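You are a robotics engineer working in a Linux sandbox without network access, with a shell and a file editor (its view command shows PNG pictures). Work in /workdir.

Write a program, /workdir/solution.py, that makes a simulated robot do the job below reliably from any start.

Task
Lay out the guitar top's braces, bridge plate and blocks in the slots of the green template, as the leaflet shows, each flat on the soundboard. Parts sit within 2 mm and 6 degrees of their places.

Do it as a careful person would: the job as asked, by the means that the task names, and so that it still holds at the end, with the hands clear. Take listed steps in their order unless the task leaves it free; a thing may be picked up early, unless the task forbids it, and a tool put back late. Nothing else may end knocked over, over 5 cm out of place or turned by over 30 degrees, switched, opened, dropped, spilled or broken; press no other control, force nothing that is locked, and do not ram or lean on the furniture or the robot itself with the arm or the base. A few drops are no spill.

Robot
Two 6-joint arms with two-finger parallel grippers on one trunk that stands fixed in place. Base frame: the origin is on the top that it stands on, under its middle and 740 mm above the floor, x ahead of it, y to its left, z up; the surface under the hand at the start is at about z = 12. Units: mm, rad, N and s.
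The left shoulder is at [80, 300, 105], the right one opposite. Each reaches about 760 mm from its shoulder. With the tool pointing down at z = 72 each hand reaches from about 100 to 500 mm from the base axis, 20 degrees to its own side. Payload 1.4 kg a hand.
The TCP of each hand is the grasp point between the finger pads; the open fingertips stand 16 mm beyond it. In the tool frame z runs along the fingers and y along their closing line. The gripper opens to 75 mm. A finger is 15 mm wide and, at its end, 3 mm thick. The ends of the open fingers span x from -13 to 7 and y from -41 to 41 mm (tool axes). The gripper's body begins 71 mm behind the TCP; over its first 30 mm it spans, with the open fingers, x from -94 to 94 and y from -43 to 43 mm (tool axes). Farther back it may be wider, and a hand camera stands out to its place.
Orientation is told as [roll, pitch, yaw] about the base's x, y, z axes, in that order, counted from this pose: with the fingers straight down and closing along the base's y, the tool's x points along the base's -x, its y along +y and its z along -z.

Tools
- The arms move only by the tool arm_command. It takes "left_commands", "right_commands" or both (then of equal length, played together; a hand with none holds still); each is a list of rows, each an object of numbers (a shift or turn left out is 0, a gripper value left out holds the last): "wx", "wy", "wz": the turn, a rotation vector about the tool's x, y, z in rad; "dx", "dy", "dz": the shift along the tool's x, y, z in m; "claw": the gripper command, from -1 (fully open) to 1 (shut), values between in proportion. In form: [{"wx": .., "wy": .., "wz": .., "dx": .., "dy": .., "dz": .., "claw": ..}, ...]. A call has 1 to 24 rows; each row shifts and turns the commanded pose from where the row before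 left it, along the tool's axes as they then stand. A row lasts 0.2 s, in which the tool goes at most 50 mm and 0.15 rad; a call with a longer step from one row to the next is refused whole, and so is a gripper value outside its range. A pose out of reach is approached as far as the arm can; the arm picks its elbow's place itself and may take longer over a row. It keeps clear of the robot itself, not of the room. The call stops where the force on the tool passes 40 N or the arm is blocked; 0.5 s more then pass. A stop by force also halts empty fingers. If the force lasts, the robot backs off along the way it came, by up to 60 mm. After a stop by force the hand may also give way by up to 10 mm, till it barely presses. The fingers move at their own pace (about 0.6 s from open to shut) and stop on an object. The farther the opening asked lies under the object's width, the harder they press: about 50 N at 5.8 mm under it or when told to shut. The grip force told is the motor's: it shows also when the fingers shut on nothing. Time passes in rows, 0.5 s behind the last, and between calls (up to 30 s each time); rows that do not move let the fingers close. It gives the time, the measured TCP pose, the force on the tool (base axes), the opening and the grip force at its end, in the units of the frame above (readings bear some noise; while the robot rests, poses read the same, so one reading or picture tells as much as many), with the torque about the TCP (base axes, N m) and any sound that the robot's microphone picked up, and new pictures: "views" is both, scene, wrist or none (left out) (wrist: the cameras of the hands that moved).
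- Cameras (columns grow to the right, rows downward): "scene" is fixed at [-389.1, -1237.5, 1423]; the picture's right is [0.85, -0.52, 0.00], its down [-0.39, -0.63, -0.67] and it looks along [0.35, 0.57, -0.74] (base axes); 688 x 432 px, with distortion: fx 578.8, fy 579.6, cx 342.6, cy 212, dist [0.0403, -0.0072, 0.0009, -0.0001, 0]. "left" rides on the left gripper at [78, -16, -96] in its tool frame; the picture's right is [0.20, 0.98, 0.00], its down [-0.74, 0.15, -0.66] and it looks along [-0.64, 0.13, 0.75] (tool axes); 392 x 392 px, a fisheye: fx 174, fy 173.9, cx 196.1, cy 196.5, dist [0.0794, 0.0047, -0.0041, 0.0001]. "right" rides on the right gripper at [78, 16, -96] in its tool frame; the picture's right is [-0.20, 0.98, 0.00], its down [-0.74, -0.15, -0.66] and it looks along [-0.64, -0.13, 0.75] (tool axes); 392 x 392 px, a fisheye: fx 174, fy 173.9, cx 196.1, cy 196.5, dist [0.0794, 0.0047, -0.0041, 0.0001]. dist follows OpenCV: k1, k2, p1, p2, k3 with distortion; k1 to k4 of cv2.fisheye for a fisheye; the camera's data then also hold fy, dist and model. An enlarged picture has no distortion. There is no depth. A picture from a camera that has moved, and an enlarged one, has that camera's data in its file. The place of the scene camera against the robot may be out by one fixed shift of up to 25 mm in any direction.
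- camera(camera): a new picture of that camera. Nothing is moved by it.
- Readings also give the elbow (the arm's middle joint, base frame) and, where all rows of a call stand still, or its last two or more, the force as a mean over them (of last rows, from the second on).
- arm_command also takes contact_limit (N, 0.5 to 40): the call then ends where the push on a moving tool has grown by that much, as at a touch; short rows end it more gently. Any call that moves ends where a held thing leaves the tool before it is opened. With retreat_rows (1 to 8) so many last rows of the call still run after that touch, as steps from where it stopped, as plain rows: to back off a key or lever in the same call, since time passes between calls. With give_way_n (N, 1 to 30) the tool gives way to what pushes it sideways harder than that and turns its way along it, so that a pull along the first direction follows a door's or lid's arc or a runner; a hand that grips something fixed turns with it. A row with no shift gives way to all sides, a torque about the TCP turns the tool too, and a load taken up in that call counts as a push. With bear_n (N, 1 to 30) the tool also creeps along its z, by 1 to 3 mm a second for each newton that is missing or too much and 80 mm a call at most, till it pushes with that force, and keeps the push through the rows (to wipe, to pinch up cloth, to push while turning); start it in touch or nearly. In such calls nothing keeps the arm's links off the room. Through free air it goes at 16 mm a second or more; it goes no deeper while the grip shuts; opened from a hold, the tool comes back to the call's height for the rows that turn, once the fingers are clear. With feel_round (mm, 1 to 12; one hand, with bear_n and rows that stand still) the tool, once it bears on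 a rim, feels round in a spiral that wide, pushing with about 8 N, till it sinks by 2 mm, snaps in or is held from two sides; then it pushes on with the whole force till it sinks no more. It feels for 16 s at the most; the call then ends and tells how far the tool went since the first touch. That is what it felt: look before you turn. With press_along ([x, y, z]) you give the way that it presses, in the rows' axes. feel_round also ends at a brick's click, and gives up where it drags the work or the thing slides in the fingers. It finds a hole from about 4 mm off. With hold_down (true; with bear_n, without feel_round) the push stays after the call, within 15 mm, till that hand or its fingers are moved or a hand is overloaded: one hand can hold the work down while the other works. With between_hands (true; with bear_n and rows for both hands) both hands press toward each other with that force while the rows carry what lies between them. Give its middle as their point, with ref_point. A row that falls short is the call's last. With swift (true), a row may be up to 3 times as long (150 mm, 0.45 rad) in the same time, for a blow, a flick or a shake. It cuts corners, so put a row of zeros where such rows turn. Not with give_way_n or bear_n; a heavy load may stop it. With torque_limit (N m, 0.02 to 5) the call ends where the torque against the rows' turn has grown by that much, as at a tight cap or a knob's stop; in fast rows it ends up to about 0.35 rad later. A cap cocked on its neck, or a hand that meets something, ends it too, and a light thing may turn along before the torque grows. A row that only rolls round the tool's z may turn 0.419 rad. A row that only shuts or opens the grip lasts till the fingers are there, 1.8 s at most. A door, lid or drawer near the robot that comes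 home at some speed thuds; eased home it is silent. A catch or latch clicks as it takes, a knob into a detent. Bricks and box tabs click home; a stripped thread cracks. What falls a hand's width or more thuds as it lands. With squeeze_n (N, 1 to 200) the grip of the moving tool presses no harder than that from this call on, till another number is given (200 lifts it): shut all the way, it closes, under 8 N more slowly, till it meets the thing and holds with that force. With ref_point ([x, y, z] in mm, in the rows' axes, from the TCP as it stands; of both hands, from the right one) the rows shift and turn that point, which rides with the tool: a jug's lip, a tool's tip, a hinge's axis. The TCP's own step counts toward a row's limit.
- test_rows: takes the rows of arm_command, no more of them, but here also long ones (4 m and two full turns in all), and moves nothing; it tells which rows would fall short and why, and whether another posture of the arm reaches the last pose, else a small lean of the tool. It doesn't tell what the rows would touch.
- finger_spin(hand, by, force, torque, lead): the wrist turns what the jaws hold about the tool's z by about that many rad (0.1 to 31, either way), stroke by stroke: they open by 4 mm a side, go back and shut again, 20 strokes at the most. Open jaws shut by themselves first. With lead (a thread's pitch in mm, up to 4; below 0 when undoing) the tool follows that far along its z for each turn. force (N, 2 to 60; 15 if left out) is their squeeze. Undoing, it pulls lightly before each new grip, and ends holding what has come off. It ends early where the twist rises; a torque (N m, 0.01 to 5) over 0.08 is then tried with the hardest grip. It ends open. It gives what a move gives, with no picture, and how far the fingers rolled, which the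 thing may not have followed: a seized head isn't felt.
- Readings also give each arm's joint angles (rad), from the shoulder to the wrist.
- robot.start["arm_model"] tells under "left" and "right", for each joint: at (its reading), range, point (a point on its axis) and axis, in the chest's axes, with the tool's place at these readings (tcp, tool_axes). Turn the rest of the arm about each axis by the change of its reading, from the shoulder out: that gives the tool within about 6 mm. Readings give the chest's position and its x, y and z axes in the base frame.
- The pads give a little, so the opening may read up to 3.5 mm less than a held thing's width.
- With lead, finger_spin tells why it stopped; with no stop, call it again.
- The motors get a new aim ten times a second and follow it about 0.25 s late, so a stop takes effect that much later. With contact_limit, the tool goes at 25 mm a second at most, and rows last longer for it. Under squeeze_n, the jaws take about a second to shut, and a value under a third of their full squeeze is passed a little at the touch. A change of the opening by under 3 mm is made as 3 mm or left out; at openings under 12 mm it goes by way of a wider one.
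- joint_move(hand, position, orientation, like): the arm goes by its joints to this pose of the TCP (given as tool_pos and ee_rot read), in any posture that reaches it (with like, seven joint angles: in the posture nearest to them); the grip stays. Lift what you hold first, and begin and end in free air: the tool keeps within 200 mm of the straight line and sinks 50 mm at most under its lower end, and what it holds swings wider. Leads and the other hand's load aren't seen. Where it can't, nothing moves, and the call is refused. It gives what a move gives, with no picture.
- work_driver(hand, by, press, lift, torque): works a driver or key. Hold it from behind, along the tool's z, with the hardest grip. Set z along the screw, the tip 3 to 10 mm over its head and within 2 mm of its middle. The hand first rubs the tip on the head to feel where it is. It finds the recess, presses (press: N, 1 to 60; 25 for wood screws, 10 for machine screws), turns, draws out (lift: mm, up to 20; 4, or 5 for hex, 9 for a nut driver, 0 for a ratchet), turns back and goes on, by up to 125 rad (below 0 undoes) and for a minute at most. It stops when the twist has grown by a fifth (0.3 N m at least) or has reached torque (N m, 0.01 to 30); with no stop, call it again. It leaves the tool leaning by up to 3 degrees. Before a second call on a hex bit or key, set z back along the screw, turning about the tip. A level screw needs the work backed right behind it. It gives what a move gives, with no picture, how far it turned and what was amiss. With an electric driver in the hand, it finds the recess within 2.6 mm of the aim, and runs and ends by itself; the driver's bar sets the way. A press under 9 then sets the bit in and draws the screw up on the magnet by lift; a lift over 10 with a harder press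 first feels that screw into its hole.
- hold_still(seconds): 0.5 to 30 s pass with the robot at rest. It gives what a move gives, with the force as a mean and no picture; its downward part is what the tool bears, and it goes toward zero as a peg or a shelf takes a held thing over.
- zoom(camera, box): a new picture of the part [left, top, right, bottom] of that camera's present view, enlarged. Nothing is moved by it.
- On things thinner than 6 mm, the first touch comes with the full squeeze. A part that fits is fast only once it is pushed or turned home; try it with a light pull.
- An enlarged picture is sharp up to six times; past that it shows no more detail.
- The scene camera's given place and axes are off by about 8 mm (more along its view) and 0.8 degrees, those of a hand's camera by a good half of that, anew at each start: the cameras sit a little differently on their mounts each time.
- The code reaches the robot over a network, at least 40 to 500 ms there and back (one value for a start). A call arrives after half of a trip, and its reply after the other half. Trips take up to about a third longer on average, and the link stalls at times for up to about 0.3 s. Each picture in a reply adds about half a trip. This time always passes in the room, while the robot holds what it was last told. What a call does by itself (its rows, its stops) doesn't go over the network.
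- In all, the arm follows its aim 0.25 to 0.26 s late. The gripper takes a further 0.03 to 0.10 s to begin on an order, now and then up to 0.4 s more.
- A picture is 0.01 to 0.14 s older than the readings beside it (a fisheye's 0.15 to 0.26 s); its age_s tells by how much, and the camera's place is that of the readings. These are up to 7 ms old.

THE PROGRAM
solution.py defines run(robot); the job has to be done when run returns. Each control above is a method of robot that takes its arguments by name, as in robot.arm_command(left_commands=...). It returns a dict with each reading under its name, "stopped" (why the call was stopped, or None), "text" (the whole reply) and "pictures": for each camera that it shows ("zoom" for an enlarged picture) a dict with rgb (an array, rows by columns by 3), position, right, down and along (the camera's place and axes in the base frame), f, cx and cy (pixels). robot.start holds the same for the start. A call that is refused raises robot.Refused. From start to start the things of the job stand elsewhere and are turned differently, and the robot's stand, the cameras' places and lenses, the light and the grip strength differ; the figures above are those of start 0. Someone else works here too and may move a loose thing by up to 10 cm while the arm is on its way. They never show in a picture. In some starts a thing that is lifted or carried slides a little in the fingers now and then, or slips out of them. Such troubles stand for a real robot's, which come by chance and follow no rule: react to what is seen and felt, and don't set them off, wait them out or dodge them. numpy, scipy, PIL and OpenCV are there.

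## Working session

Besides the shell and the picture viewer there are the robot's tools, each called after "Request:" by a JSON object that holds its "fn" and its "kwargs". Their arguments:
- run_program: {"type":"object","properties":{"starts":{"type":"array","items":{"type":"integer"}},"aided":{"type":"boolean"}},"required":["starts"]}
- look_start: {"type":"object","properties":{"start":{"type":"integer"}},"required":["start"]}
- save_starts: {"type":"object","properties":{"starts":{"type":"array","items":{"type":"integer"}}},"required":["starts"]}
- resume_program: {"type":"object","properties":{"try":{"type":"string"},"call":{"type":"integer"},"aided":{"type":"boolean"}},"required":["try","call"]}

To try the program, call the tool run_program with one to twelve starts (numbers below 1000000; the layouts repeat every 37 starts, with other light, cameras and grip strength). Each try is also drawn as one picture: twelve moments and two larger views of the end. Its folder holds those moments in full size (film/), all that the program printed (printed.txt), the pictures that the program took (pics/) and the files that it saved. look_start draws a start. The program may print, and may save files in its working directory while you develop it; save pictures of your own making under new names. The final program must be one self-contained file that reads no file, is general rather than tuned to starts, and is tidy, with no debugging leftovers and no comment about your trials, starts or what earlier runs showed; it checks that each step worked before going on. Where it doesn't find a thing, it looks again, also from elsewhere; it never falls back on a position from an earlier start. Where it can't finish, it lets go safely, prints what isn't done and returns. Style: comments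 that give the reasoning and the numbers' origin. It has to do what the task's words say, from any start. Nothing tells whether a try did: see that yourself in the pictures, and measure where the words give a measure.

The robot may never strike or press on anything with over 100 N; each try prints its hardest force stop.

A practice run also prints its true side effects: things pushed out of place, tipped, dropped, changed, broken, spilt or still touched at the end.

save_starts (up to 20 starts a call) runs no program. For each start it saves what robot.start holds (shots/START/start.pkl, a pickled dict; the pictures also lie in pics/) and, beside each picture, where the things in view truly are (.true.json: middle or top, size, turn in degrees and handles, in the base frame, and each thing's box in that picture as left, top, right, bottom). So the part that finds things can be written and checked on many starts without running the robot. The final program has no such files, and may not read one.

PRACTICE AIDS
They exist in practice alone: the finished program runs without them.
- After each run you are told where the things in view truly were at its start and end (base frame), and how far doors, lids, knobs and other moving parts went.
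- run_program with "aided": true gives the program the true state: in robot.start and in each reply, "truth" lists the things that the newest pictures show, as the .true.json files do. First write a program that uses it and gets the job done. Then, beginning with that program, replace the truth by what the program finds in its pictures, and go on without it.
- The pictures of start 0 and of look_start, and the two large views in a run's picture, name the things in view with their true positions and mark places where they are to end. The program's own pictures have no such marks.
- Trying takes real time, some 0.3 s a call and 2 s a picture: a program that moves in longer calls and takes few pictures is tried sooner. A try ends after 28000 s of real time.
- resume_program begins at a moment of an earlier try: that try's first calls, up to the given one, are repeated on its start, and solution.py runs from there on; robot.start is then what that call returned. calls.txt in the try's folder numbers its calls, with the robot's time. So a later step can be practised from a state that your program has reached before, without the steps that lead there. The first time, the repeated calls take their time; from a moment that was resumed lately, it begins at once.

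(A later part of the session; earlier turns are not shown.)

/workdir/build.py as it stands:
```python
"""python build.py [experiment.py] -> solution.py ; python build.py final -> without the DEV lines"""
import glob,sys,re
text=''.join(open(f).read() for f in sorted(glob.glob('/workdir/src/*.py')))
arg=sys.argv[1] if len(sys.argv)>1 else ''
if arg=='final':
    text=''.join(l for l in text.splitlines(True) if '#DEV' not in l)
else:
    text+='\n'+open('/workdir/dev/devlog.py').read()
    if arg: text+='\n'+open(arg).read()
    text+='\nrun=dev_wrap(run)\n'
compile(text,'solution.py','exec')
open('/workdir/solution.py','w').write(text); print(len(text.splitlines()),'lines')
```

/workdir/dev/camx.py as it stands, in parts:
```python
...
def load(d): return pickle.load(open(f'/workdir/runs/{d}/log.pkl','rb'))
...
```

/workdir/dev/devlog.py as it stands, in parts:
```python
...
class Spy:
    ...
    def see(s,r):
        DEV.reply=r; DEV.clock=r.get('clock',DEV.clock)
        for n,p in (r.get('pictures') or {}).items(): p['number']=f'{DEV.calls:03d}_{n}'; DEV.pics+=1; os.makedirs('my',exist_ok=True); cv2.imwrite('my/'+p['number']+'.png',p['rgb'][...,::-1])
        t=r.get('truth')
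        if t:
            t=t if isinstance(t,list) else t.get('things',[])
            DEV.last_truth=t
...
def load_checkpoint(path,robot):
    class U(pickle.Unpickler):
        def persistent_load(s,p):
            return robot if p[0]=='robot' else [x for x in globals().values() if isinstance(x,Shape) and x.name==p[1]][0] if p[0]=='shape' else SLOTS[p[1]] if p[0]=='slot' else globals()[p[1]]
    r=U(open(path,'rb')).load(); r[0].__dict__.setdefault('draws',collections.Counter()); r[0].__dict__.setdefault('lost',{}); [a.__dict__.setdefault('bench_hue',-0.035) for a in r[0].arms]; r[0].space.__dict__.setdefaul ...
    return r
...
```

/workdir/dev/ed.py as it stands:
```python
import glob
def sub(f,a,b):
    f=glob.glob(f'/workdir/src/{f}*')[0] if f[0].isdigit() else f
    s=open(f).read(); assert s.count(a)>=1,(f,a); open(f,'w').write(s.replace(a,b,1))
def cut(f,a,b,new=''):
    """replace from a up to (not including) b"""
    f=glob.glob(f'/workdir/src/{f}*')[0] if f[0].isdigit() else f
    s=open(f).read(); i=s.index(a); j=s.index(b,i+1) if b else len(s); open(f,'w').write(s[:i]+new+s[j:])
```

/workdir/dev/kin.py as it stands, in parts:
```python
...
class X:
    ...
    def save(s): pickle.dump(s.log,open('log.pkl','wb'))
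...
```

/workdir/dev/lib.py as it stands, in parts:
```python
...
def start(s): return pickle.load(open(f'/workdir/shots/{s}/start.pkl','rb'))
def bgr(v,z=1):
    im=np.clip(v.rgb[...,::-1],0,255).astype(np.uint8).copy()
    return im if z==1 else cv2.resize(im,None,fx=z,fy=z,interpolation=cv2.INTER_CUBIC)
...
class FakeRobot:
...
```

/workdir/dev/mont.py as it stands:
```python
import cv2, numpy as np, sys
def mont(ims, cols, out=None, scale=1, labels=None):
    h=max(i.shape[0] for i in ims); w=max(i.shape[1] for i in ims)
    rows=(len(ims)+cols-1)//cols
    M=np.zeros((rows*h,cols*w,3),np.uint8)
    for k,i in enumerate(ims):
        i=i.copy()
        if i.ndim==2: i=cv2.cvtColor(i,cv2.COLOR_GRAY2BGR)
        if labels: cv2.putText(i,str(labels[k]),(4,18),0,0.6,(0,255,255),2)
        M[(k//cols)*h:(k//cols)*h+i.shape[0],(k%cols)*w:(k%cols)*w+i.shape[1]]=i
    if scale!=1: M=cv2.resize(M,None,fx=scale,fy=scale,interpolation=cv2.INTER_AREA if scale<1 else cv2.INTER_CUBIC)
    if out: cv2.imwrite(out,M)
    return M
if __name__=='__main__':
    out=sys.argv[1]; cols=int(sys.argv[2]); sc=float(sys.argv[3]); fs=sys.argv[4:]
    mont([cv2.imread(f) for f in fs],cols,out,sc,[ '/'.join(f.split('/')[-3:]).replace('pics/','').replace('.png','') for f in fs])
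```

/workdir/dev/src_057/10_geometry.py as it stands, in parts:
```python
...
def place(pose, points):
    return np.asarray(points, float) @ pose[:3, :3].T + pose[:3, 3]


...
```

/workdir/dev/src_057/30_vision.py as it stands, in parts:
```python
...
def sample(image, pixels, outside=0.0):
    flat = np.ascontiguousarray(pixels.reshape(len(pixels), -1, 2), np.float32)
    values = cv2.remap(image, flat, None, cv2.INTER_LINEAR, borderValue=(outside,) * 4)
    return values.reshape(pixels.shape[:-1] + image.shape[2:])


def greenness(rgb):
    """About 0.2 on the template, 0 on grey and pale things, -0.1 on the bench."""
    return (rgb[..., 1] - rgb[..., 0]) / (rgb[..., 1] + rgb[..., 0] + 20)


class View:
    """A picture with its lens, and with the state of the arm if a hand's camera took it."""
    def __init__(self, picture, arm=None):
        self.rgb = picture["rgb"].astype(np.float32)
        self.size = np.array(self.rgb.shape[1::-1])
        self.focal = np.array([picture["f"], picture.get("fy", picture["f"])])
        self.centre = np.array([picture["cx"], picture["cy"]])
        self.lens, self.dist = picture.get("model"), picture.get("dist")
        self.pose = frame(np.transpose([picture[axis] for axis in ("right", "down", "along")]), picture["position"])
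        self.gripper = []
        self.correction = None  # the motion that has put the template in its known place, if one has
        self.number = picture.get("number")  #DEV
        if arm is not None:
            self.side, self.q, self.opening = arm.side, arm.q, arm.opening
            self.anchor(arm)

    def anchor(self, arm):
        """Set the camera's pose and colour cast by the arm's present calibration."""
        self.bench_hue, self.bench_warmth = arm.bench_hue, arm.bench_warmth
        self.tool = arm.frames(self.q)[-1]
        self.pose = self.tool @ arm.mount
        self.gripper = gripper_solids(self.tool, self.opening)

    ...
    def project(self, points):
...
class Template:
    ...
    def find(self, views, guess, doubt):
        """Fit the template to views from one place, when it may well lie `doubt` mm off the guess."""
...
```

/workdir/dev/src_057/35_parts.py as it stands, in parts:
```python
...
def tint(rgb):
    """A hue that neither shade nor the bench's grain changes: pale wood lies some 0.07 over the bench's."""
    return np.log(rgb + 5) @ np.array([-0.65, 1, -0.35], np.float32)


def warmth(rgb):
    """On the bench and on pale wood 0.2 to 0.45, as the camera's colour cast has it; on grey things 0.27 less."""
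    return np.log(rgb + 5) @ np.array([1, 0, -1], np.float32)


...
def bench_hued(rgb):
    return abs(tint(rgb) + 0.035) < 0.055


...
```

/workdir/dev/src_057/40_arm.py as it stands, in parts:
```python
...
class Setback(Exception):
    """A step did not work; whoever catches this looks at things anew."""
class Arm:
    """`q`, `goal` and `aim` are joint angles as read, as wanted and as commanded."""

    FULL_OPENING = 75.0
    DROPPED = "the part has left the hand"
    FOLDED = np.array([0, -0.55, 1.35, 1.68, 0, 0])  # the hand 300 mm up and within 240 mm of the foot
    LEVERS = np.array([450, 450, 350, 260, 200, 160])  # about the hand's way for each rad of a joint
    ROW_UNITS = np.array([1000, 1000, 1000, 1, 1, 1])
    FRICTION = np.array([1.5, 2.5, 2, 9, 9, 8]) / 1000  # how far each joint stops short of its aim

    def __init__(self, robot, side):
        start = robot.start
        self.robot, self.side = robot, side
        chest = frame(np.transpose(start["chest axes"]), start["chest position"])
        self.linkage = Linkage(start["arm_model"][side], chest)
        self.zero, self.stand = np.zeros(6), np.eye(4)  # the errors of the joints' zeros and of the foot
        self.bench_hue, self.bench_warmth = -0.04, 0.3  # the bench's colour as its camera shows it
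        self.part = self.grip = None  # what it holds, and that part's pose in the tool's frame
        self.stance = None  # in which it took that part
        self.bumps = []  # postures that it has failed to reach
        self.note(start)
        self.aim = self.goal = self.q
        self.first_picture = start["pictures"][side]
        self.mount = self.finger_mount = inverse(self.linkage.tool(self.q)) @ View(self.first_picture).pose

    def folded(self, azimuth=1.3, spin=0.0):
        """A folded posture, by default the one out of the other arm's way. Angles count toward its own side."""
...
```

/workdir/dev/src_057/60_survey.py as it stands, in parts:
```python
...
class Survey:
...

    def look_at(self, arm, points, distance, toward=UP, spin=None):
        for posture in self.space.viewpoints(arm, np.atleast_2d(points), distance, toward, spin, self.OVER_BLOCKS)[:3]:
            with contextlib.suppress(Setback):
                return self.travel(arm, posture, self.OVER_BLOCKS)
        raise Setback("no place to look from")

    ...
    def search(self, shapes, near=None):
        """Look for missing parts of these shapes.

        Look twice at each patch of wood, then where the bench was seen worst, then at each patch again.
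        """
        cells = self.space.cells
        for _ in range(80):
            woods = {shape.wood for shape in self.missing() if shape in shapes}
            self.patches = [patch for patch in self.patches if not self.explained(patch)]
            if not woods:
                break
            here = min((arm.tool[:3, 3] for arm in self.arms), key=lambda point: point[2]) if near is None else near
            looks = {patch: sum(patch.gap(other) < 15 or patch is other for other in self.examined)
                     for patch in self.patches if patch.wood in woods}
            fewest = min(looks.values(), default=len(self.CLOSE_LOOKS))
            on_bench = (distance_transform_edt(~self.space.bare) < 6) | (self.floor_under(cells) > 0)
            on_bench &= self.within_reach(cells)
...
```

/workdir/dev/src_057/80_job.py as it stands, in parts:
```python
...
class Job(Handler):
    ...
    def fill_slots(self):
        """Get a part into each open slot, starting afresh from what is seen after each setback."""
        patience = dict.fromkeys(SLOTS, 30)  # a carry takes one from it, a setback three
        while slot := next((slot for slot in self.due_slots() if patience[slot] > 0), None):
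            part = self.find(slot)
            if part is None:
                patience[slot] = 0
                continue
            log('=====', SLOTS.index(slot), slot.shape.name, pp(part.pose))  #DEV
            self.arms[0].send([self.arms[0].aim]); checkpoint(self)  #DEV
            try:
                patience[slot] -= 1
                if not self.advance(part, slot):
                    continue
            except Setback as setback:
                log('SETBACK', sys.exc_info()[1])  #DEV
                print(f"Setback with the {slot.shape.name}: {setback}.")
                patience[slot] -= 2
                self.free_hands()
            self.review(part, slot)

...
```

```bash
cd /workdir/dev && cat > t71.py <<'E'
from lib import *
rows=[]
for s in sorted(map(int,os.listdir('/workdir/shots'))):
    st=start(s); rb=FakeRobot(st)
    for side in ('left','right'):
        arm=Arm(rb,side); v=View(st['pictures'][side],arm)
        rgb=cv2.GaussianBlur(v.rgb,(0,0),1)
        px=rgb[10:190,90:300].reshape(-1,3); w=warmth(px); ok=(greenness(px)<0.0)&(px[:,1]>40)
        h=tint(px[ok]); w=w[ok]
        H,a,b=np.histogram2d(h,w,(np.arange(-.2,.1,.005),np.arange(0.1,.8,.015))); H=cv2.GaussianBlur(H,(0,0),1.5); i,k=np.unravel_index(H.argmax(),H.shape)
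        m=(abs(h-a[i])<.015)&(abs(w-b[k])<.05)
        g=rgb[300:370,180:210].reshape(-1,3).mean(0)
        pts=place(v.tool,np.array([(7,y,z) for y in np.arange(-20,21,2) for z in np.arange(-65,-90,-1)],float))
        u=v.project(pts); c=sample(v.rgb,u)
        rows.append((s,side=='right',ok.mean(),*np.median(px[ok][m],0),*g,*np.median(c,0),*c.mean(0),*u.min(0),*u.max(0)))
R=np.array(rows); np.save('casts2.npy',R); np.set_printoptions(precision=3)
G=R[R[:,2]>0.8]; print(len(R),len(G)); print(R[:2,-4:], R[:,-4:].min(0),R[:,-4:].max(0))
P=[0,1,5,50,95,99,100]
for name,c in (('box',6),('median pts',9),('mean pts',12)):
    g=G[:,c:c+3]; ref=np.median(g/g[:,1:2],0); gains=ref/(g/g[:,1:2]); b=G[:,3:6]*gains
    print(name,ref,np.percentile(g[:,1],P)); print('  tint',np.percentile(tint(b),P)); print('  warm',np.percentile(warmth(b),P))
    a=R[:,c:c+3]; print('  all gains r',np.percentile(ref[0]*a[:,1]/a[:,0],P),'b',np.percentile(ref[2]*a[:,1]/a[:,2],P))
ims=[cv2.imread(f'/workdir/shots/{s}/pics/'+[f for f in os.listdir(f'/workdir/shots/{s}/pics') if f.endswith(side+'.png')][0]) for s,side in ((91,'left'),(1079,'right'),(4,'right'),(1008,'left'))]
cv2.imwrite('../view/a.png',np.hstack(ims))
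E
python t71.py
```

```text
280 105
[[144.361 271.642 249.677 334.846]
 [143.005 269.321 248.1   332.289]] [140.    268.364 244.906 331.063] [146.155 275.284 250.904 339.183]
box [0.974 1.    1.017] [27.036 36.076 39.91  54.311 73.225 80.58  97.053]
  tint [-0.066 -0.065 -0.056 -0.044 -0.034 -0.032 -0.025]
  warm [0.285 0.298 0.308 0.352 0.4   0.44  0.443]
  all gains r [0.878 0.921 0.955 1.014 1.089 1.149 1.19 ] b [0.896 0.912 0.936 0.99  1.055 1.074 1.111]
median pts [0.991 1.    1.008] [ 28.301  38.959  40.306  54.314  71.708  93.852 102.111]
  tint [-0.07  -0.068 -0.063 -0.047 -0.029 -0.025 -0.013]
  warm [0.284 0.287 0.301 0.352 0.402 0.432 0.438]
  all gains r [0.877 0.91  0.95  1.017 1.091 1.147 1.182] b [0.897 0.925 0.938 0.996 1.069 1.094 1.115]
mean pts [0.99  1.    0.992] [ 33.52   48.499  54.924  68.321 104.687 119.531 126.783]
  tint [-0.07  -0.065 -0.059 -0.043 -0.025 -0.02  -0.019]
  warm [0.212 0.214 0.227 0.348 0.392 0.403 0.421]
  all gains r [0.861 0.888 0.946 1.012 1.08  1.122 1.179] b [0.907 0.938 0.954 1.008 1.087 1.113 1.14 ]
```

View /workdir/view/a.png

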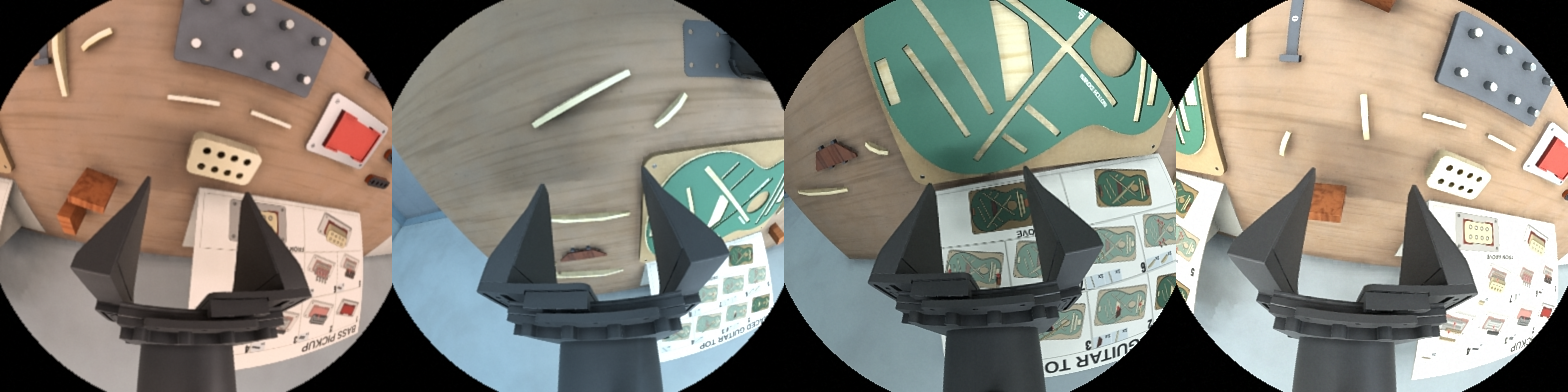

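```bash
cd /workdir/dev && cat > t72.py <<'E'
from lib import *
R=np.load('casts2.npy'); np.set_printoptions(precision=3); P=[0,1,5,50,95,99,100]
ims=[start(int(s))['pictures'][('left','right')[int(k)]]['rgb'].astype(np.float32) for s,k in R[:,:2]]
ok=R[:,2]>0.8
for box in ((300,370,180,210),(350,385,175,215),(310,385,175,215),(330,380,176,216),(305,330,140,250)):
  for f in (np.mean,np.median):
    g=np.array([f(im[box[0]:box[1],box[2]:box[3]],(0,1)) for im in ims]); ref=np.median(g/g[:,1:2],0); gains=ref/(g/g[:,1:2]); b=(R[:,3:6]*gains)[ok]
    print(box,f.__name__,ref,'tint',np.percentile(tint(b),P),tint(b).std().round(4),'warm',np.percentile(warmth(b),[0,5,50,95,100]),warmth(b).std().round(3))
g=np.array([np.mean(im[310:385,175:215],(0,1)) for im in ims]); gains=np.array([.974,1,1.017])/(g/g[:,1:2])
for c in (0,2):
    o=np.argsort(gains[:,c]); print(np.c_[R[:,:2],gains,g[:,1]][np.r_[o[:4],o[-4:]]])
E
python t72.py
```

```text
(300, 370, 180, 210) mean [0.96  1.    1.028] tint [-0.061 -0.06  -0.051 -0.039 -0.028 -0.027 -0.02 ] 0.007 warm [0.261 0.284 0.328 0.376 0.419] 0.03
(300, 370, 180, 210) median [0.955 1.    1.033] tint [-0.077 -0.066 -0.054 -0.04  -0.023 -0.018 -0.018] 0.0101 warm [0.264 0.28  0.325 0.385 0.419] 0.032
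(350, 385, 175, 215) mean [0.956 1.    1.032] tint [-0.064 -0.059 -0.056 -0.042 -0.03  -0.027 -0.024] 0.0077 warm [0.247 0.284 0.33  0.396 0.438] 0.035
(350, 385, 175, 215) median [0.956 1.    1.033] tint [-0.074 -0.062 -0.056 -0.04  -0.025 -0.022 -0.019] 0.0092 warm [0.246 0.286 0.327 0.385 0.427] 0.033
(310, 385, 175, 215) mean [0.958 1.    1.03 ] tint [-0.061 -0.059 -0.053 -0.039 -0.029 -0.023 -0.02 ] 0.007 warm [0.264 0.285 0.328 0.38  0.424] 0.03
(310, 385, 175, 215) median [0.955 1.    1.033] tint [-0.064 -0.062 -0.057 -0.041 -0.025 -0.019 -0.018] 0.0099 warm [0.263 0.281 0.325 0.383 0.424] 0.032
(330, 380, 176, 216) mean [0.955 1.    1.034] tint [-0.062 -0.058 -0.054 -0.041 -0.03  -0.026 -0.024] 0.0073 warm [0.255 0.283 0.331 0.392 0.435] 0.034
(330, 380, 176, 216) median [0.953 1.    1.034] tint [-0.074 -0.066 -0.057 -0.04  -0.025 -0.021 -0.012] 0.0101 warm [0.26  0.284 0.328 0.397 0.433] 0.034
(305, 330, 140, 250) mean [0.969 1.    1.019] tint [-0.061 -0.057 -0.052 -0.038 -0.027 -0.021 -0.013] 0.008 warm [0.262 0.283 0.329 0.361 0.396] 0.026
(305, 330, 140, 250) median [0.966 1.    1.02 ] tint [-0.058 -0.057 -0.053 -0.036 -0.018 -0.015  0.011] 0.011 warm [0.244 0.273 0.329 0.386 0.407] 0.032
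[[  91.       0.       0.881    1.       1.044   52.788]
 [1038.       1.       0.904    1.       1.07    42.46 ]
 [1065.       0.       0.915    1.       1.069   64.4  ]
 [1089.       1.       0.925    1.       1.053   48.959]
 [1054.       1.       1.153    1.       0.918   57.482]
 [  25.       1.       1.165    1.       0.969   36.005]
 [1079.       1.       1.173    1.       0.903   70.766]
 [1037.       1.       1.194    1.       0.91    41.737]]
[[1062.       1.       1.141    1.       0.897   65.539]
 [1079.       1.       1.173    1.       0.903   70.766]
 [1037.       1.       1.194    1.       0.91    41.737]
 [1060.       1.       1.073    1.       0.911   56.854]
 [1038.       1.       0.904    1.       1.07    42.46 ]
 [1087.       0.       0.991    1.       1.072   57.588]
 [  39.       1.       1.01     1.       1.084   41.192]
 [1078.       1.       1.009    1.       1.112   57.029]]
```

```bash
cd /workdir && for d in runs/04[4-9]_* runs/05*; do n=$(grep -c "\] stop " $d/log.txt 2>/dev/null); [ "${n:-0}" -gt 0 ] && echo "$d $n $(grep '\] stop ' $d/log.txt | cut -d' ' -f3-8 | sort | uniq -c | tr '\n' ';' | cut -c1-200)"; done; cat src/70_handling.py | sed -n 1,370p
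```

```text
runs/049_start101 1       1 the part has left the hand;
runs/049_start76 1       1 stopped in row 1 (right hand):;
runs/056_start106 1       1 the part has left the hand;
runs/057_start91 194       2 row 1 (row 1: the arm;      1 row 3 (row 3: joint 4;      2 stopped in row 10 (left hand):;      1 stopped in row 11 (left hand):;      1 stopped in row 12 (left hand):;      1 stopped in row 


# ----------------------------------------------------------------------------------------------
# Taking a part up, laying it down and seating it
# ----------------------------------------------------------------------------------------------

CARRY_HEIGHT = 46.0  # of a carried part's underside: clear of the low things and the seated braces
RELEASE = 8.0  # how far the fingers open to let go
FULL_PITCH = 0.14  # of a part as it enters its slot


def raised(tool, rise):
    """Tool poses drawn back along the fingers till they are so much higher."""
    return tool @ shift(z=rise / tool[..., 2, 2])


def lowest(shape, poses):
    return place_each(poses, shape.corners)[..., 2].min(-1)


def lifted(shape, poses):
    """A part's poses at the carrying height over the given ones."""
    return shift(z=np.maximum(CARRY_HEIGHT - lowest(shape, poses), 15)) @ poses


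def squared(stance, grip):
    """A part's pose in the tool's frame once flat pads have turned it straight and centred it."""
    across, tips = grip[:3, :3] @ stance.across, shift(z=FINGERTIP_Z)
    grip = tips @ aligning(across, (0, across[1], 0)) @ inverse(tips) @ grip
    return shift(y=-place(grip, stance.shape.middle)[1]) @ grip


def tipped(shape, end, side, x=0.0, y=0.0, z=0.0, roll=1.0, pitch=1.0):
    """Poses of a part, in its seat's frame, with the corner at one end and side (1 or -1) lowest.

    That corner lies x and y toward its walls and z higher than when seated. Roll and pitch count
    in full tilts: at these the corner hangs 2 mm under its neighbour, and the part's first 30 mm
    alone dip into the slot.
    """
    corner = shift(end * shape.length / 2, side * shape.width / 2)
    tilt = turn(1, end * pitch * FULL_PITCH) @ turn(0, -side * roll * min(0.28, 2 / shape.width))
    return corner @ shift(end * x, side * y, z) @ tilt @ inverse(corner)


def insertion(shape, end, side, lever):
    """The poses at which a part, held `lever` mm from its leading end, is aimed to work it into its slot.

    The slot has half a mm of play and the arm errs by two. So the lowest corner is dipped in well
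    away from the walls, and pushed against the side wall and then the end wall; the soft joints take
    up what is aimed too far (0.4 N for each mm). From there the part is let down flat and rocked.
    """
    dip = 1 + lever / 30  # a long part pivots between the pads, so it can be aimed deeper
    rim = SLOT_DEPTH - 2  # the corner's height while the other side lies on the rim
    level = (dip - 1) / lever / FULL_PITCH
    return tipped(shape, end, side, *np.transpose([
        (-3, -2, 7, 1, 1), (-3, -2, rim - 0.7 * dip, 1, 1), (-3, 8, rim - 1.2 * dip, 1, 1),
        (-3, 1, -dip, 0.5, 1), (7, 1, -dip, 0.3, 1), (3, 0.5, -dip - 1, 0.3, level),
        (1, -3, -1.5, -0.3, 0), (0, 3, -1.5, 0.3, 0), (0, 0, -3, 0, 0)]))


class Handler(Survey):
    """The single steps of handling a part. Each checks itself, and raises a Setback if it has not worked."""

    def __init__(self, robot):
        super().__init__(robot)
        self.snags = []  # places where a grasp has failed

    def view_part(self, arm, part, doubt):
        """An enlarged view of what shows of a part that may lie `doubt` mm off."""
        points = place(part.pose, part.shape.edge_points)
        points = points[View(arm.first_picture, arm).shows(points)]
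        if len(points) < 10:
            raise Setback(f"the {part.shape.name} is out of sight")
        return arm.zoom(grown(points, doubt))

    def track(self, views, part, spread, wider=None, least=0.5):
        """Fit a part anew, near where it was."""
        outline = Silhouette(part.shape, self.solids(part))
        fit = outline.refit(views, part.pose, spread, spread if wider is None else wider, self.random)
        keep('track', views[-1], part.shape, part.pose, fit, outline.solids)  #DEV
        log('track', part.shape.name, fit.share, fit.count, tw(inverse(part.pose) @ fit.pose).round(1), 'z', fit.pose[2, 3])  #DEV
        if fit.share < least:
            raise Setback(f"the {part.shape.name} is not where it was")
        part.pose = fit.pose

    def track_held(self, arm, view, square=True):
        """See how the part lies in the hand. Square pads keep it straight, but it may slide between them."""
        askew, spread = 0.05 if arm.stance.height < 8 else 0.01, arm.stance.spread
        if square:
            self.track([view], arm.part, spread(3, 0.3, 0.4, 0.02, 0.02, askew), spread(6, 0.3, 4, 0.02, 0.15, askew))
        else:
            self.track([view], arm.part, spread(5, 1, 2, 0.2, 0.1, 0.05))
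        arm.grip = inverse(arm.tool) @ arm.part.pose

    def can_take(self, arm, part, poses, grasps, slack=0.0):
        """Which grasps are feasible for a part in a pose, or in one pose each. Places that have failed come last.

        With slack, the hand may come closer to tall things, and need not be able to rise straight up.
        """
        tools, straight_up = poses @ grasps.tool, grasps.square & (slack == 0)
        away = np.where(straight_up[:, None, None], lifted(part.shape, poses) @ grasps.tool, tools)
        good = self.space.feasible(arm, [tools, raised(tools, CARRY_HEIGHT), away], grasps.opening, part, slack=slack)
        failures = (norm(tools[:, None, :2, 3] - np.reshape(self.snags, (-1, 3))[:, :2]) < 14).sum(1)
        return good & (failures == failures[good].min(initial=99))

    def can_put(self, arm, part, poses, grasps):
        tools = [pose @ inverse(grasps.grip) for pose in (poses, lifted(part.shape, poses))]
        return self.space.feasible(arm, tools, np.array([stance.width + RELEASE for stance in grasps.stance]), part)

    def can_lead(self, arm, part, seat, grips, lead, gap=2.0):
        """With which grips a part can be tipped into a seat with that corner first."""
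        tools = seat @ insertion(part.shape, *lead, part.shape.length / 2)[::2, None] @ inverse(grips)
        return self.space.feasible(arm, tools, np.full(len(grips), part.shape.width), part, None, gap)

    def feel_floor(self, arm, part, grasp):
        """Touch what lies under the fingertips, since pictures tell heights poorly. Gives the pose to shut them in."""
        tool, stance = part.pose @ grasp.tool, grasp.stance
        corners = place(tool, [(x, y * (grasp.opening / 2 + 3), FINGERTIP_Z) for x in FINGERTIP_X for y in (-1, 1)])
        planned = corners[:, 2].min()
        between = place(stance.pose @ grasp.tool, FINGERTIP_Z * UP)
        underside = place(part.pose @ inverse(stance.pose), between * [1, 0, 0])  # of the part, between the fingers
        floors = np.r_[self.floor_under(corners, -4), self.floor_under(corners, 4), [STAND_HEIGHT] * int(part.served)]
        above = shift(z=floors.max() + 4 - planned) @ tool
        if underside[2] > floors.max() + 6 or not arm.lower(above, np.ptp(floors) + 9):
            return tool
        felt = planned + (arm.tool - tool)[2, 3] + 0.3  # the hand bends by that much at a touch
        rise = np.clip(felt - floors[abs(felt - floors).argmin()], -2, 3)
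        beneath = floors[abs(floors + rise - underside[2]).argmin()]
        # A level part lies on that floor, but on the template it may hang into a slot.
        if part.level and abs(beneath + rise - underside[2]) < 4 and beneath < TEMPLATE_HEIGHT:
            rise += beneath - underside[2]
        log('floor at', felt, 'part', underside[2], np.unique(floors), 'rise', rise, 'planned', planned, part.level)  #DEV
        part.pose = shift(z=rise) @ part.pose
        proud = underside[2] + rise + stance.height - felt
        if proud < 2:
            self.snags.append(underside)
            raise Setback(f"something lies under the fingers beside the {part.shape.name}")
        if part.served:  # the fingers stay over the stand if the part lies on it, and go deep if it leans against it
            planned += 0.8 if part.level else -4
        elif proud < 4.5 and felt > BOARD_HEIGHT:  # too little stands out to keep the fingertips off the template
            return shift(z=felt - corners[:, 2].min()) @ tool
        return shift(z=max(planned + rise, felt + 0.6) - corners[:, 2].min()) @ tool

    def approach(self, arm, part, stance, tool, height):
        """Bring the hand to this height over a pose, told in a part's frame, and see on the way where the part is."""
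        sway, tilt = (1.5, 0.01) if part.level else (3, 0.05)
        self.travel(arm, arm.solve(raised(part.pose @ tool, CARRY_HEIGHT)))
        arm.settle()
        self.track([self.view_part(arm, part, 12)], part, stance.spread(5, 5, sway, tilt, tilt, 0.03), least=0.62)
        arm.glide(raised(part.pose @ tool, height), rest=3)
        self.track([self.view_part(arm, part, 6)], part, stance.spread(1, 1, 1, tilt / 2, tilt / 2, 0.02))

    def pick(self, arm, part, grasp):
        """Take a part from where it lies, or from the other hand."""
        shape, stance, handed = part.shape, grasp.stance, self.other(arm).part is part
        arm.open_to(grasp.opening)
        self.approach(arm, part, stance, grasp.tool, stance.height - grasp.tips + 3)
        tool = part.pose @ grasp.tool if stance.height > LOW_THINGS else self.feel_floor(arm, part, grasp)
        arm.reach(tool)
        arm.open_to(0)
        log('shut', arm.opening, tw(inverse(tool) @ arm.tool).round(1))  #DEV
        # A part that is held askew reads wider; on the template that may as well be a pinched wall of a slot.
        straight = grasp.square and part.level or self.floor_under(part.corners).any()
        if not -3.6 < arm.opening - stance.width < (1.5 if straight else 6):
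            self.snags.append(tool[:3, 3])
            raise Setback(f"the fingers missed the {shape.name}")
        if handed:
            self.let_go(self.other(arm))
        arm.part, arm.stance, part.served = part, stance, False
        arm.grip = squared(stance, inverse(arm.tool) @ part.pose) if grasp.square and not handed else grasp.grip
        straight_up = lifted(shape, arm.tool @ arm.grip) @ inverse(arm.grip)
        arm.lift(straight_up if grasp.square else raised(arm.tool, CARRY_HEIGHT))
        self.track_held(arm, self.view_part(arm, part, 10), grasp.square and not handed)

    def drag(self, arm, part, tool, pulls):
        """Set the shut fingertips down on or by a part, and slide it by shifting their aim to each of the pulls."""
        touch = inverse(part.pose) @ shift(z=6) @ tool
        arm.open_to(0)
        self.approach(arm, part, part.stances[0], touch, 8)
        arm.lower(part.pose @ touch, 13)
        log('drag touch', (arm.tool - part.pose @ touch)[:3, 3] + 6 * UP, arm.force)  #DEV
        arm.glide(*shift(*pulls.T) @ arm.frames(arm.goal)[-1], pace=3)
        log('dragged', (arm.tool - part.pose @ touch)[:3, 3] + 6 * UP, arm.force)  #DEV
        arm.glide(arm.tool)
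        arm.lift(shift(z=CARRY_HEIGHT) @ arm.tool)

    def strokes(self, arm, part, slack):
        """Ways to rake a part toward an arm: tool poses with pulls, best first.

        The shut fingers lean over a low end and stand on the bench behind it. Pushed higher up, it would topple.
        """
        x, inward = part.shape.corners[:, 0], unit((arm.linkage.foot - part.middle) * [1, 1, 0])
        if abs(inward @ part.pose[:3, 0]) > 0.75:  # the fingers would slide off its end
            return []
        ends = np.array([part.corners[x == last].mean(0) - 4 * np.sign(last) * part.pose[:3, 0]
                         for last in (x.min(), x.max())])
        ends[:, 2], count = part.lowest, 60000
        ranges = np.transpose([(8, 33), (30, 70), (0.3, 1.05), (-0.6, 0.6), (-1.7, 1.7)])
        behind, pull, lean, aside, spin = self.random.uniform(*ranges, (count, 5)).T
        places = self.random.choice(ends, count) - np.outer(behind, inward)
        tips = flat_pose(*places.T, np.arctan2(-inward[1], -inward[0]) + aside)
        tools = tips @ turn(1, -lean) @ turn(2, spin) @ ON_FINGERTIPS
        tools = shift(z=abs(tools[:, 2, :2]) @ (6, 3)) @ tools  # onto the lowest corner of the tips
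        pulls = np.outer(pull, inward)
        outlines = place(part.pose, part.shape.outline) + pulls[:, None]
        room = np.minimum(self.space.distance_to_parts(outlines, part), self.space.distance_to_board(outlines))
        gaps = part.shape.distance(place_each(inverse(part.pose) @ tools, SHUT_FINGERS))
        rows = np.flatnonzero((room.min(1) > 8) & (gaps.min(1) > 3))
        stations = [tools[rows], raised(tools[rows], CARRY_HEIGHT + 6), shift(*pulls[rows].T) @ tools[rows]]
        rows = rows[self.space.feasible(arm, stations, np.zeros(len(rows)), part, slack=slack)]
        rows = rows[np.argsort((abs(aside) + lean + behind / 20 - pull / 50)[rows])]
        return list(zip(tools[rows], pulls[rows]))

    def draw_nearer(self, part, slack):
        """Drag a low part from afar, if that can be done: with shut fingers a hand can lean, and so reach, farther."""
        stance, arms = part.stances[0], self.nearest_first(part.middle)
        worth = stance.height < LOW_THINGS and norm(arms[0].linkage.foot - part.middle) > 480
        strokes = [(arm, *stroke) for arm in arms if worth for stroke in self.strokes(arm, part, slack)]
        if not strokes:
            return False
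        arm, tool, pull = strokes[0]
        log('plan draw', part.shape.name, arm.side, pp(tool), pull)  #DEV
        self.drag(arm, part, tool, np.outer(np.arange(7) / 6, pull) + UP)
        part.pose = shift(*pull / 2) @ part.pose  # it swings round to trail the fingers
        self.track([self.view_part(arm, part, 30)], part, stance.spread(5, 5, 1.5, 0.01, 0.01, 0.1),
                   stance.spread(12, 12, 1.5, 0.01, 0.01, 0.7), least=0.75)
        return True

    def rub_home(self, part, seat):
        """Push a thin part that is caught on its slot's rim home; too little of it stands out to be gripped."""
        spots = np.array([(x, 0, part.shape.height) for x in (-25, 25)])
        spot = max(spots, key=lambda spot: norm(place(seat, spot) - place(part.pose, spot)))
        way = (place(seat, spot) - place(part.pose, spot)) * [1, 1, 0]
        yaws = yaw_of(seat) + np.radians([90, -90, 45, 135, -45, -135])
        tools = shift(*place(part.pose, spot)) @ turn(2, yaws) @ ON_FINGERTIPS
        # Aimed 6 mm too far, the soft arm pushes hard enough; swinging that push about frees the corners.
        pulls = way + 6 * place_each(turn(2, np.radians([0, 60, 0, -60, 0])), unit(way)[None])[:, 0]
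        log('plan rub', part.shape.name, spot, way)  #DEV
        for arm in self.nearest_first(part.middle):
            good = self.space.feasible(arm, [tools, raised(tools, CARRY_HEIGHT + 6)], np.zeros(len(tools)), part)
            if good.any():
                return self.drag(arm, part, tools[good][0], pulls - 2 * UP)
        raise Setback(f"no hand gets to the {part.shape.name}")

    def let_go(self, arm):
        arm.glide(arm.tool)  # takes the strain out of the arm, which would else jump as the fingers open
        arm.part = arm.grip = None
        arm.open_to(arm.opening + RELEASE)
        arm.lift(raised(arm.tool, 35))

    def lay_down(self, arm, spot):
        """Put the held part on the bench in this pose; if that is a little tilted, it drops onto its face."""
        part = arm.part
        self.travel(arm, arm.solve(lifted(part.shape, spot) @ inverse(arm.grip)))
        arm.settle()
        touched = arm.lower(shift(z=7) @ spot @ inverse(arm.grip), 15)
        log('laid', touched, pp(inverse(spot) @ part.pose))  #DEV
        if not touched or part.lowest > 14:
            raise Setback(f"the {part.shape.name} did not come down on the bench")
        self.let_go(arm)
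        foot = part.pose @ inverse(part.stances[0].pose)
        part.pose = flat_pose(*foot[:2, 3], part.lowest / 2, yaw_of(foot)) @ part.stances[0].pose

    def sight_seat(self, arm, seat):
        """See the held part and the template from one place. Gives the seat, told in the template's frame, as seen."""
        views = [arm.look(), self.view_part(arm, arm.part, 15)]
        self.track_held(arm, views[1])
        return self.sight_template(views).pose @ seat

    def insert(self, arm, seat, end, side):
        """Work the held part into a seat, told in the base frame, with one corner first."""
        part, shape = arm.part, arm.part.shape
        # Set down askew on the rims first: that lays it level in the hand and tells its height.
        askew = seat @ shift(-3 * end, -2 * side, SLOT_DEPTH + 3)
        if shape is not UPPER_CROSS and arm.lower(askew @ inverse(arm.grip), 7):
            rest = inverse(seat) @ part.pose
            held = place(rest, inverse(arm.grip)[:3, 3] * [1, 0, 0])
            log('rim at', held[2], pp(rest))  #DEV
            if abs(held[2] - SLOT_DEPTH) < 5:
                arm.grip = inverse(arm.tool) @ seat @ flat_pose(*rest[:2, 3], SLOT_DEPTH - 0.3, yaw_of(rest))
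        tools = seat @ insertion(shape, end, side, shape.length / 2 - end * inverse(arm.grip)[0, 3]) @ inverse(arm.grip)
        c = np.array([(1, 1, 0), (-1, 1, 0)]) * shape.size / 2 * (end, side, 1)  #DEV
        def show(tag): log(tag, ((place(inverse(seat) @ arm.tool @ arm.grip, c) - c) * (end, side, 1)).round(1), 'F', (arm.force @ seat[:3, :3] * (end, side, 1)).round())  #DEV
        arm.glide(tools[0], pace=6)
        arm.glide(*tools[1:3], pace=2)
        show('side')  #DEV
        arm.glide(*tools[3:5], pace=2)
        show('end')  #DEV
        arm.glide(*tools[5:], pace=1.5)
        show('home')  #DEV

    def is_home(self, arm, seat, seen, leniency):
        """Whether the held part is in a seat, told in the template's frame and as it was seen.

        If it is gripped low, the fingertips meet the template before it is down. Then its height tells little,
        but it sinks in when let go over the slot.
        """
        held = inverse(arm.grip)[:3, 3] * [1, 0, 0]
        tips = place(inverse(arm.grip), [(x, 0, FINGERTIP_Z) for x in FINGERTIP_X])[:, 2].min()
        low = arm.part.shape.thin or tips < 2.5
        if low:
            seen = self.sight_template([arm.look()]).pose @ seat
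        off = place(inverse(seen) @ arm.part.pose, held) - held
        log('OFF', arm.part.shape.name, off.round(1), arm.force, 'tips', tips)  #DEV
        limits = (2.2, 1, 7) if low else (5, 3, 0.7 + max(SLOT_DEPTH + 0.5 - tips, 0))
        return (np.r_[abs(off[:2]), off[2]] - leniency < limits).all()

    def seat_part(self, arm, seat):
        """Carry the held part to a seat, told in the template's frame, and leave it there."""
        part, seen = arm.part, self.template_pose @ seat
        hover = shift(z=24 if part.shape is UPPER_CROSS else 12)
        leads = [lead for lead in part.shape.leads if self.can_lead(arm, part, seen, arm.grip[None], lead, -5)[0]]
        leads.sort(key=lambda lead: -lead[0] * arm.grip[0, 0])  # the end on the camera's side is seen best
        if not leads:
            raise Setback(f"the {part.shape.name} is held too awkwardly")
        self.travel(arm, arm.solve(lifted(part.shape, seen) @ inverse(arm.grip)))
        for attempt, choice in enumerate((0, 1, 0, 2, 1)):
            arm.glide(hover @ seen @ inverse(arm.grip), pace=8)
            arm.settle()
            seen = self.sight_seat(arm, seat)
            self.insert(arm, seen, *leads[choice % len(leads)])
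            if self.is_home(arm, seat, seen, 0.15 * attempt):
                self.let_go(arm)
                return
        raise Setback(f"the {part.shape.name} does not go into its slot")

    def nearest_seat(self, part, slot):
        seats = [self.template_pose @ seat for seat in slot.seats]
        return min(seats, key=lambda seat: norm(seat[:3, 0] - part.pose[:3, 0]))

    def offsets(self, part, slot):
        """How far each corner of a part lies from its place in a slot."""
        return place(inverse(self.nearest_seat(part, slot)), part.corners) - part.shape.corners

    def sits(self, part, slot):
        """Whether a part lies in a slot as far as pictures tell; a corner that is caught on the rim lies 4 mm high."""
        return (abs(self.offsets(part, slot)) - part.shape.height / 60 < (1.9, 1.9, 2.7)).all()

    def view_aslant(self, arm, part, slant):
        """An enlarged view of a part on the template from one of its sides."""
        self.look_at(arm, part.corners, 190 + 0.3 * part.shape.length, unit(UP + slant * part.pose[:3, 1]))
        view = arm.zoom(grown(part.corners, 20))
        self.pin([arm.look(), view])
        return view

    def inspect(self, part, slot):
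        """Look for a part at a slot. Note that it sits in it, where else it lies, or that it is lost.

        It takes views from two sides to tell a part that lies too high from one that lies aside.
        """
        seat, views, seen = self.nearest_seat(part, slot), [], None
        near, far = self.nearest_first(seat[:3, 3])
        part.slot = None
        for arm, slant in ((near, 0.7), (near, -0.7), (far, 0.7), (far, -0.7), (near, 0.4), (near, -0.4)):
            with contextlib.suppress(Setback):
                part.pose = seat
                views.append(self.view_aslant(arm, part, slant))
                if np.ptp([np.arctan2(*place(inverse(seat), view.eye)[1:]) for view in views]) > 0.4:
                    self.track(views, part, (1, 1, 2, 0.05, 0.05, 0.01), (4, 4, 3, 0.3, 0.1, 0.03), least=0.6)
                    log('INSPECT', part.shape.name, len(views), abs(place(inverse(seat), part.corners) - part.shape.corners).max(0).round(1))  #DEV
                    if self.sits(part, slot):
                        part.pose, part.slot = seat, slot
                        return
                    if seen is not None:
                        return
                    seen = part.pose
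        if seen is None:
            self.lose(part)
        else:
            part.pose = seen
```

```bash
cd /workdir && PYTHONPATH=dev python - <<'E'
from ed import *
sub('30','''            self.side, self.q, self.opening = arm.side, arm.q, arm.opening
''','''            self.side, self.q, self.opening = arm.side, arm.q, arm.opening
            # Where red is burnt out the other colours are cut off with it, or white would turn green.
            self.rgb = np.minimum(self.rgb * arm.gains, 255 * min(arm.gains[0], 1))
''')
sub('30','''"""Set the camera's pose and colour cast by the arm's present calibration."""''','''"""Set the camera's pose and the bench's colour by the arm's present calibration."""''')
sub('40','''    FRICTION = np.array([1.5, 2.5, 2, 9, 9, 8]) / 1000  # how far each joint stops short of its aim
''','''    FRICTION = np.array([1.5, 2.5, 2, 9, 9, 8]) / 1000  # how far each joint stops short of its aim
    BODY_GREY = np.array([0.97, 1, 1.02])  # the gripper's colour, averaged over many cameras and lights
''')
sub('40','''        self.first_picture = start["pictures"][side]
''','''        self.first_picture = start["pictures"][side]
        body = self.first_picture["rgb"][310:385, 175:215].mean((0, 1))  # here every picture shows the gripper
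        self.gains = (self.BODY_GREY * body[1] / body).astype(np.float32)  # the white balance that follows from it
''')
sub('40','''self.bench_hue, self.bench_warmth = -0.04, 0.3  # the bench's colour as its camera shows it''','''self.bench_hue, self.bench_warmth = -0.043, 0.35  # the bench's colour as its camera shows it''')
sub('35','''"""On the bench and on pale wood 0.2 to 0.45, as the camera's colour cast has it; on grey things 0.27 less."""''','''"""On the bench and on pale wood 0.28 to 0.44 once the white is balanced; on grey things 0.27 less."""''')
sub('35','abs(tint(rgb) + 0.035) < 0.055','abs(tint(rgb) + 0.04) < 0.055')
sub('60','''    def look_at(self, arm, points''','''    def mind_bumps(self):
        """Give up, rather than do harm, where an arm keeps running into things that it does not see."""
        for arm in self.arms:
            if len(arm.bumps) > 12:  # each stop leaves two
                raise Setback(f"the {arm.side} arm keeps meeting obstacles")

    def look_at(self, arm, points''')
sub('60','''        for _ in range(80):
            woods''','''        for _ in range(80):
            self.mind_bumps()
            woods''')
sub('80','''            part = self.find(slot)
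            if part is None:
                patience''','''            self.mind_bumps()
            part = self.find(slot)
            if part is None:
                patience''')
E
sed -i "s/\[a.__dict__.setdefault('bench_hue',-0.035) for a in r\[0\].arms\]/[(a.__dict__.setdefault('bench_hue',-0.035),a.__dict__.setdefault('gains',np.ones(3,np.float32))) for a in r[0].arms]/" dev/devlog.py
cd dev && cat > t73.py <<'E'
from lib import *
ims=[]
for s,side in ((91,'left'),(1079,'right'),(1037,'right'),(1008,'left'),(1038,'right'),(1078,'right'),(1062,'right'),(25,'right')):
    st=start(s); arm=Arm(FakeRobot(st),side); v=View(st['pictures'][side],arm); print(s,arm.gains,v.rgb.dtype); ims.append(bgr(v))
cv2.imwrite('../view/a.png',np.vstack([np.hstack(ims[:4]),np.hstack(ims[4:])]))
E
python t73.py; cd ..; python build.py
```

```text
91 [0.88 1.   1.05] float32
1079 [1.17 1.   0.91] float32
1037 [1.19 1.   0.91] float32
1008 [1.02 1.   0.99] float32
1038 [0.9  1.   1.07] float32
1078 [1.01 1.   1.11] float32
1062 [1.14 1.   0.9 ] float32
25 [1.16 1.   0.97] float32
2694 lines
```

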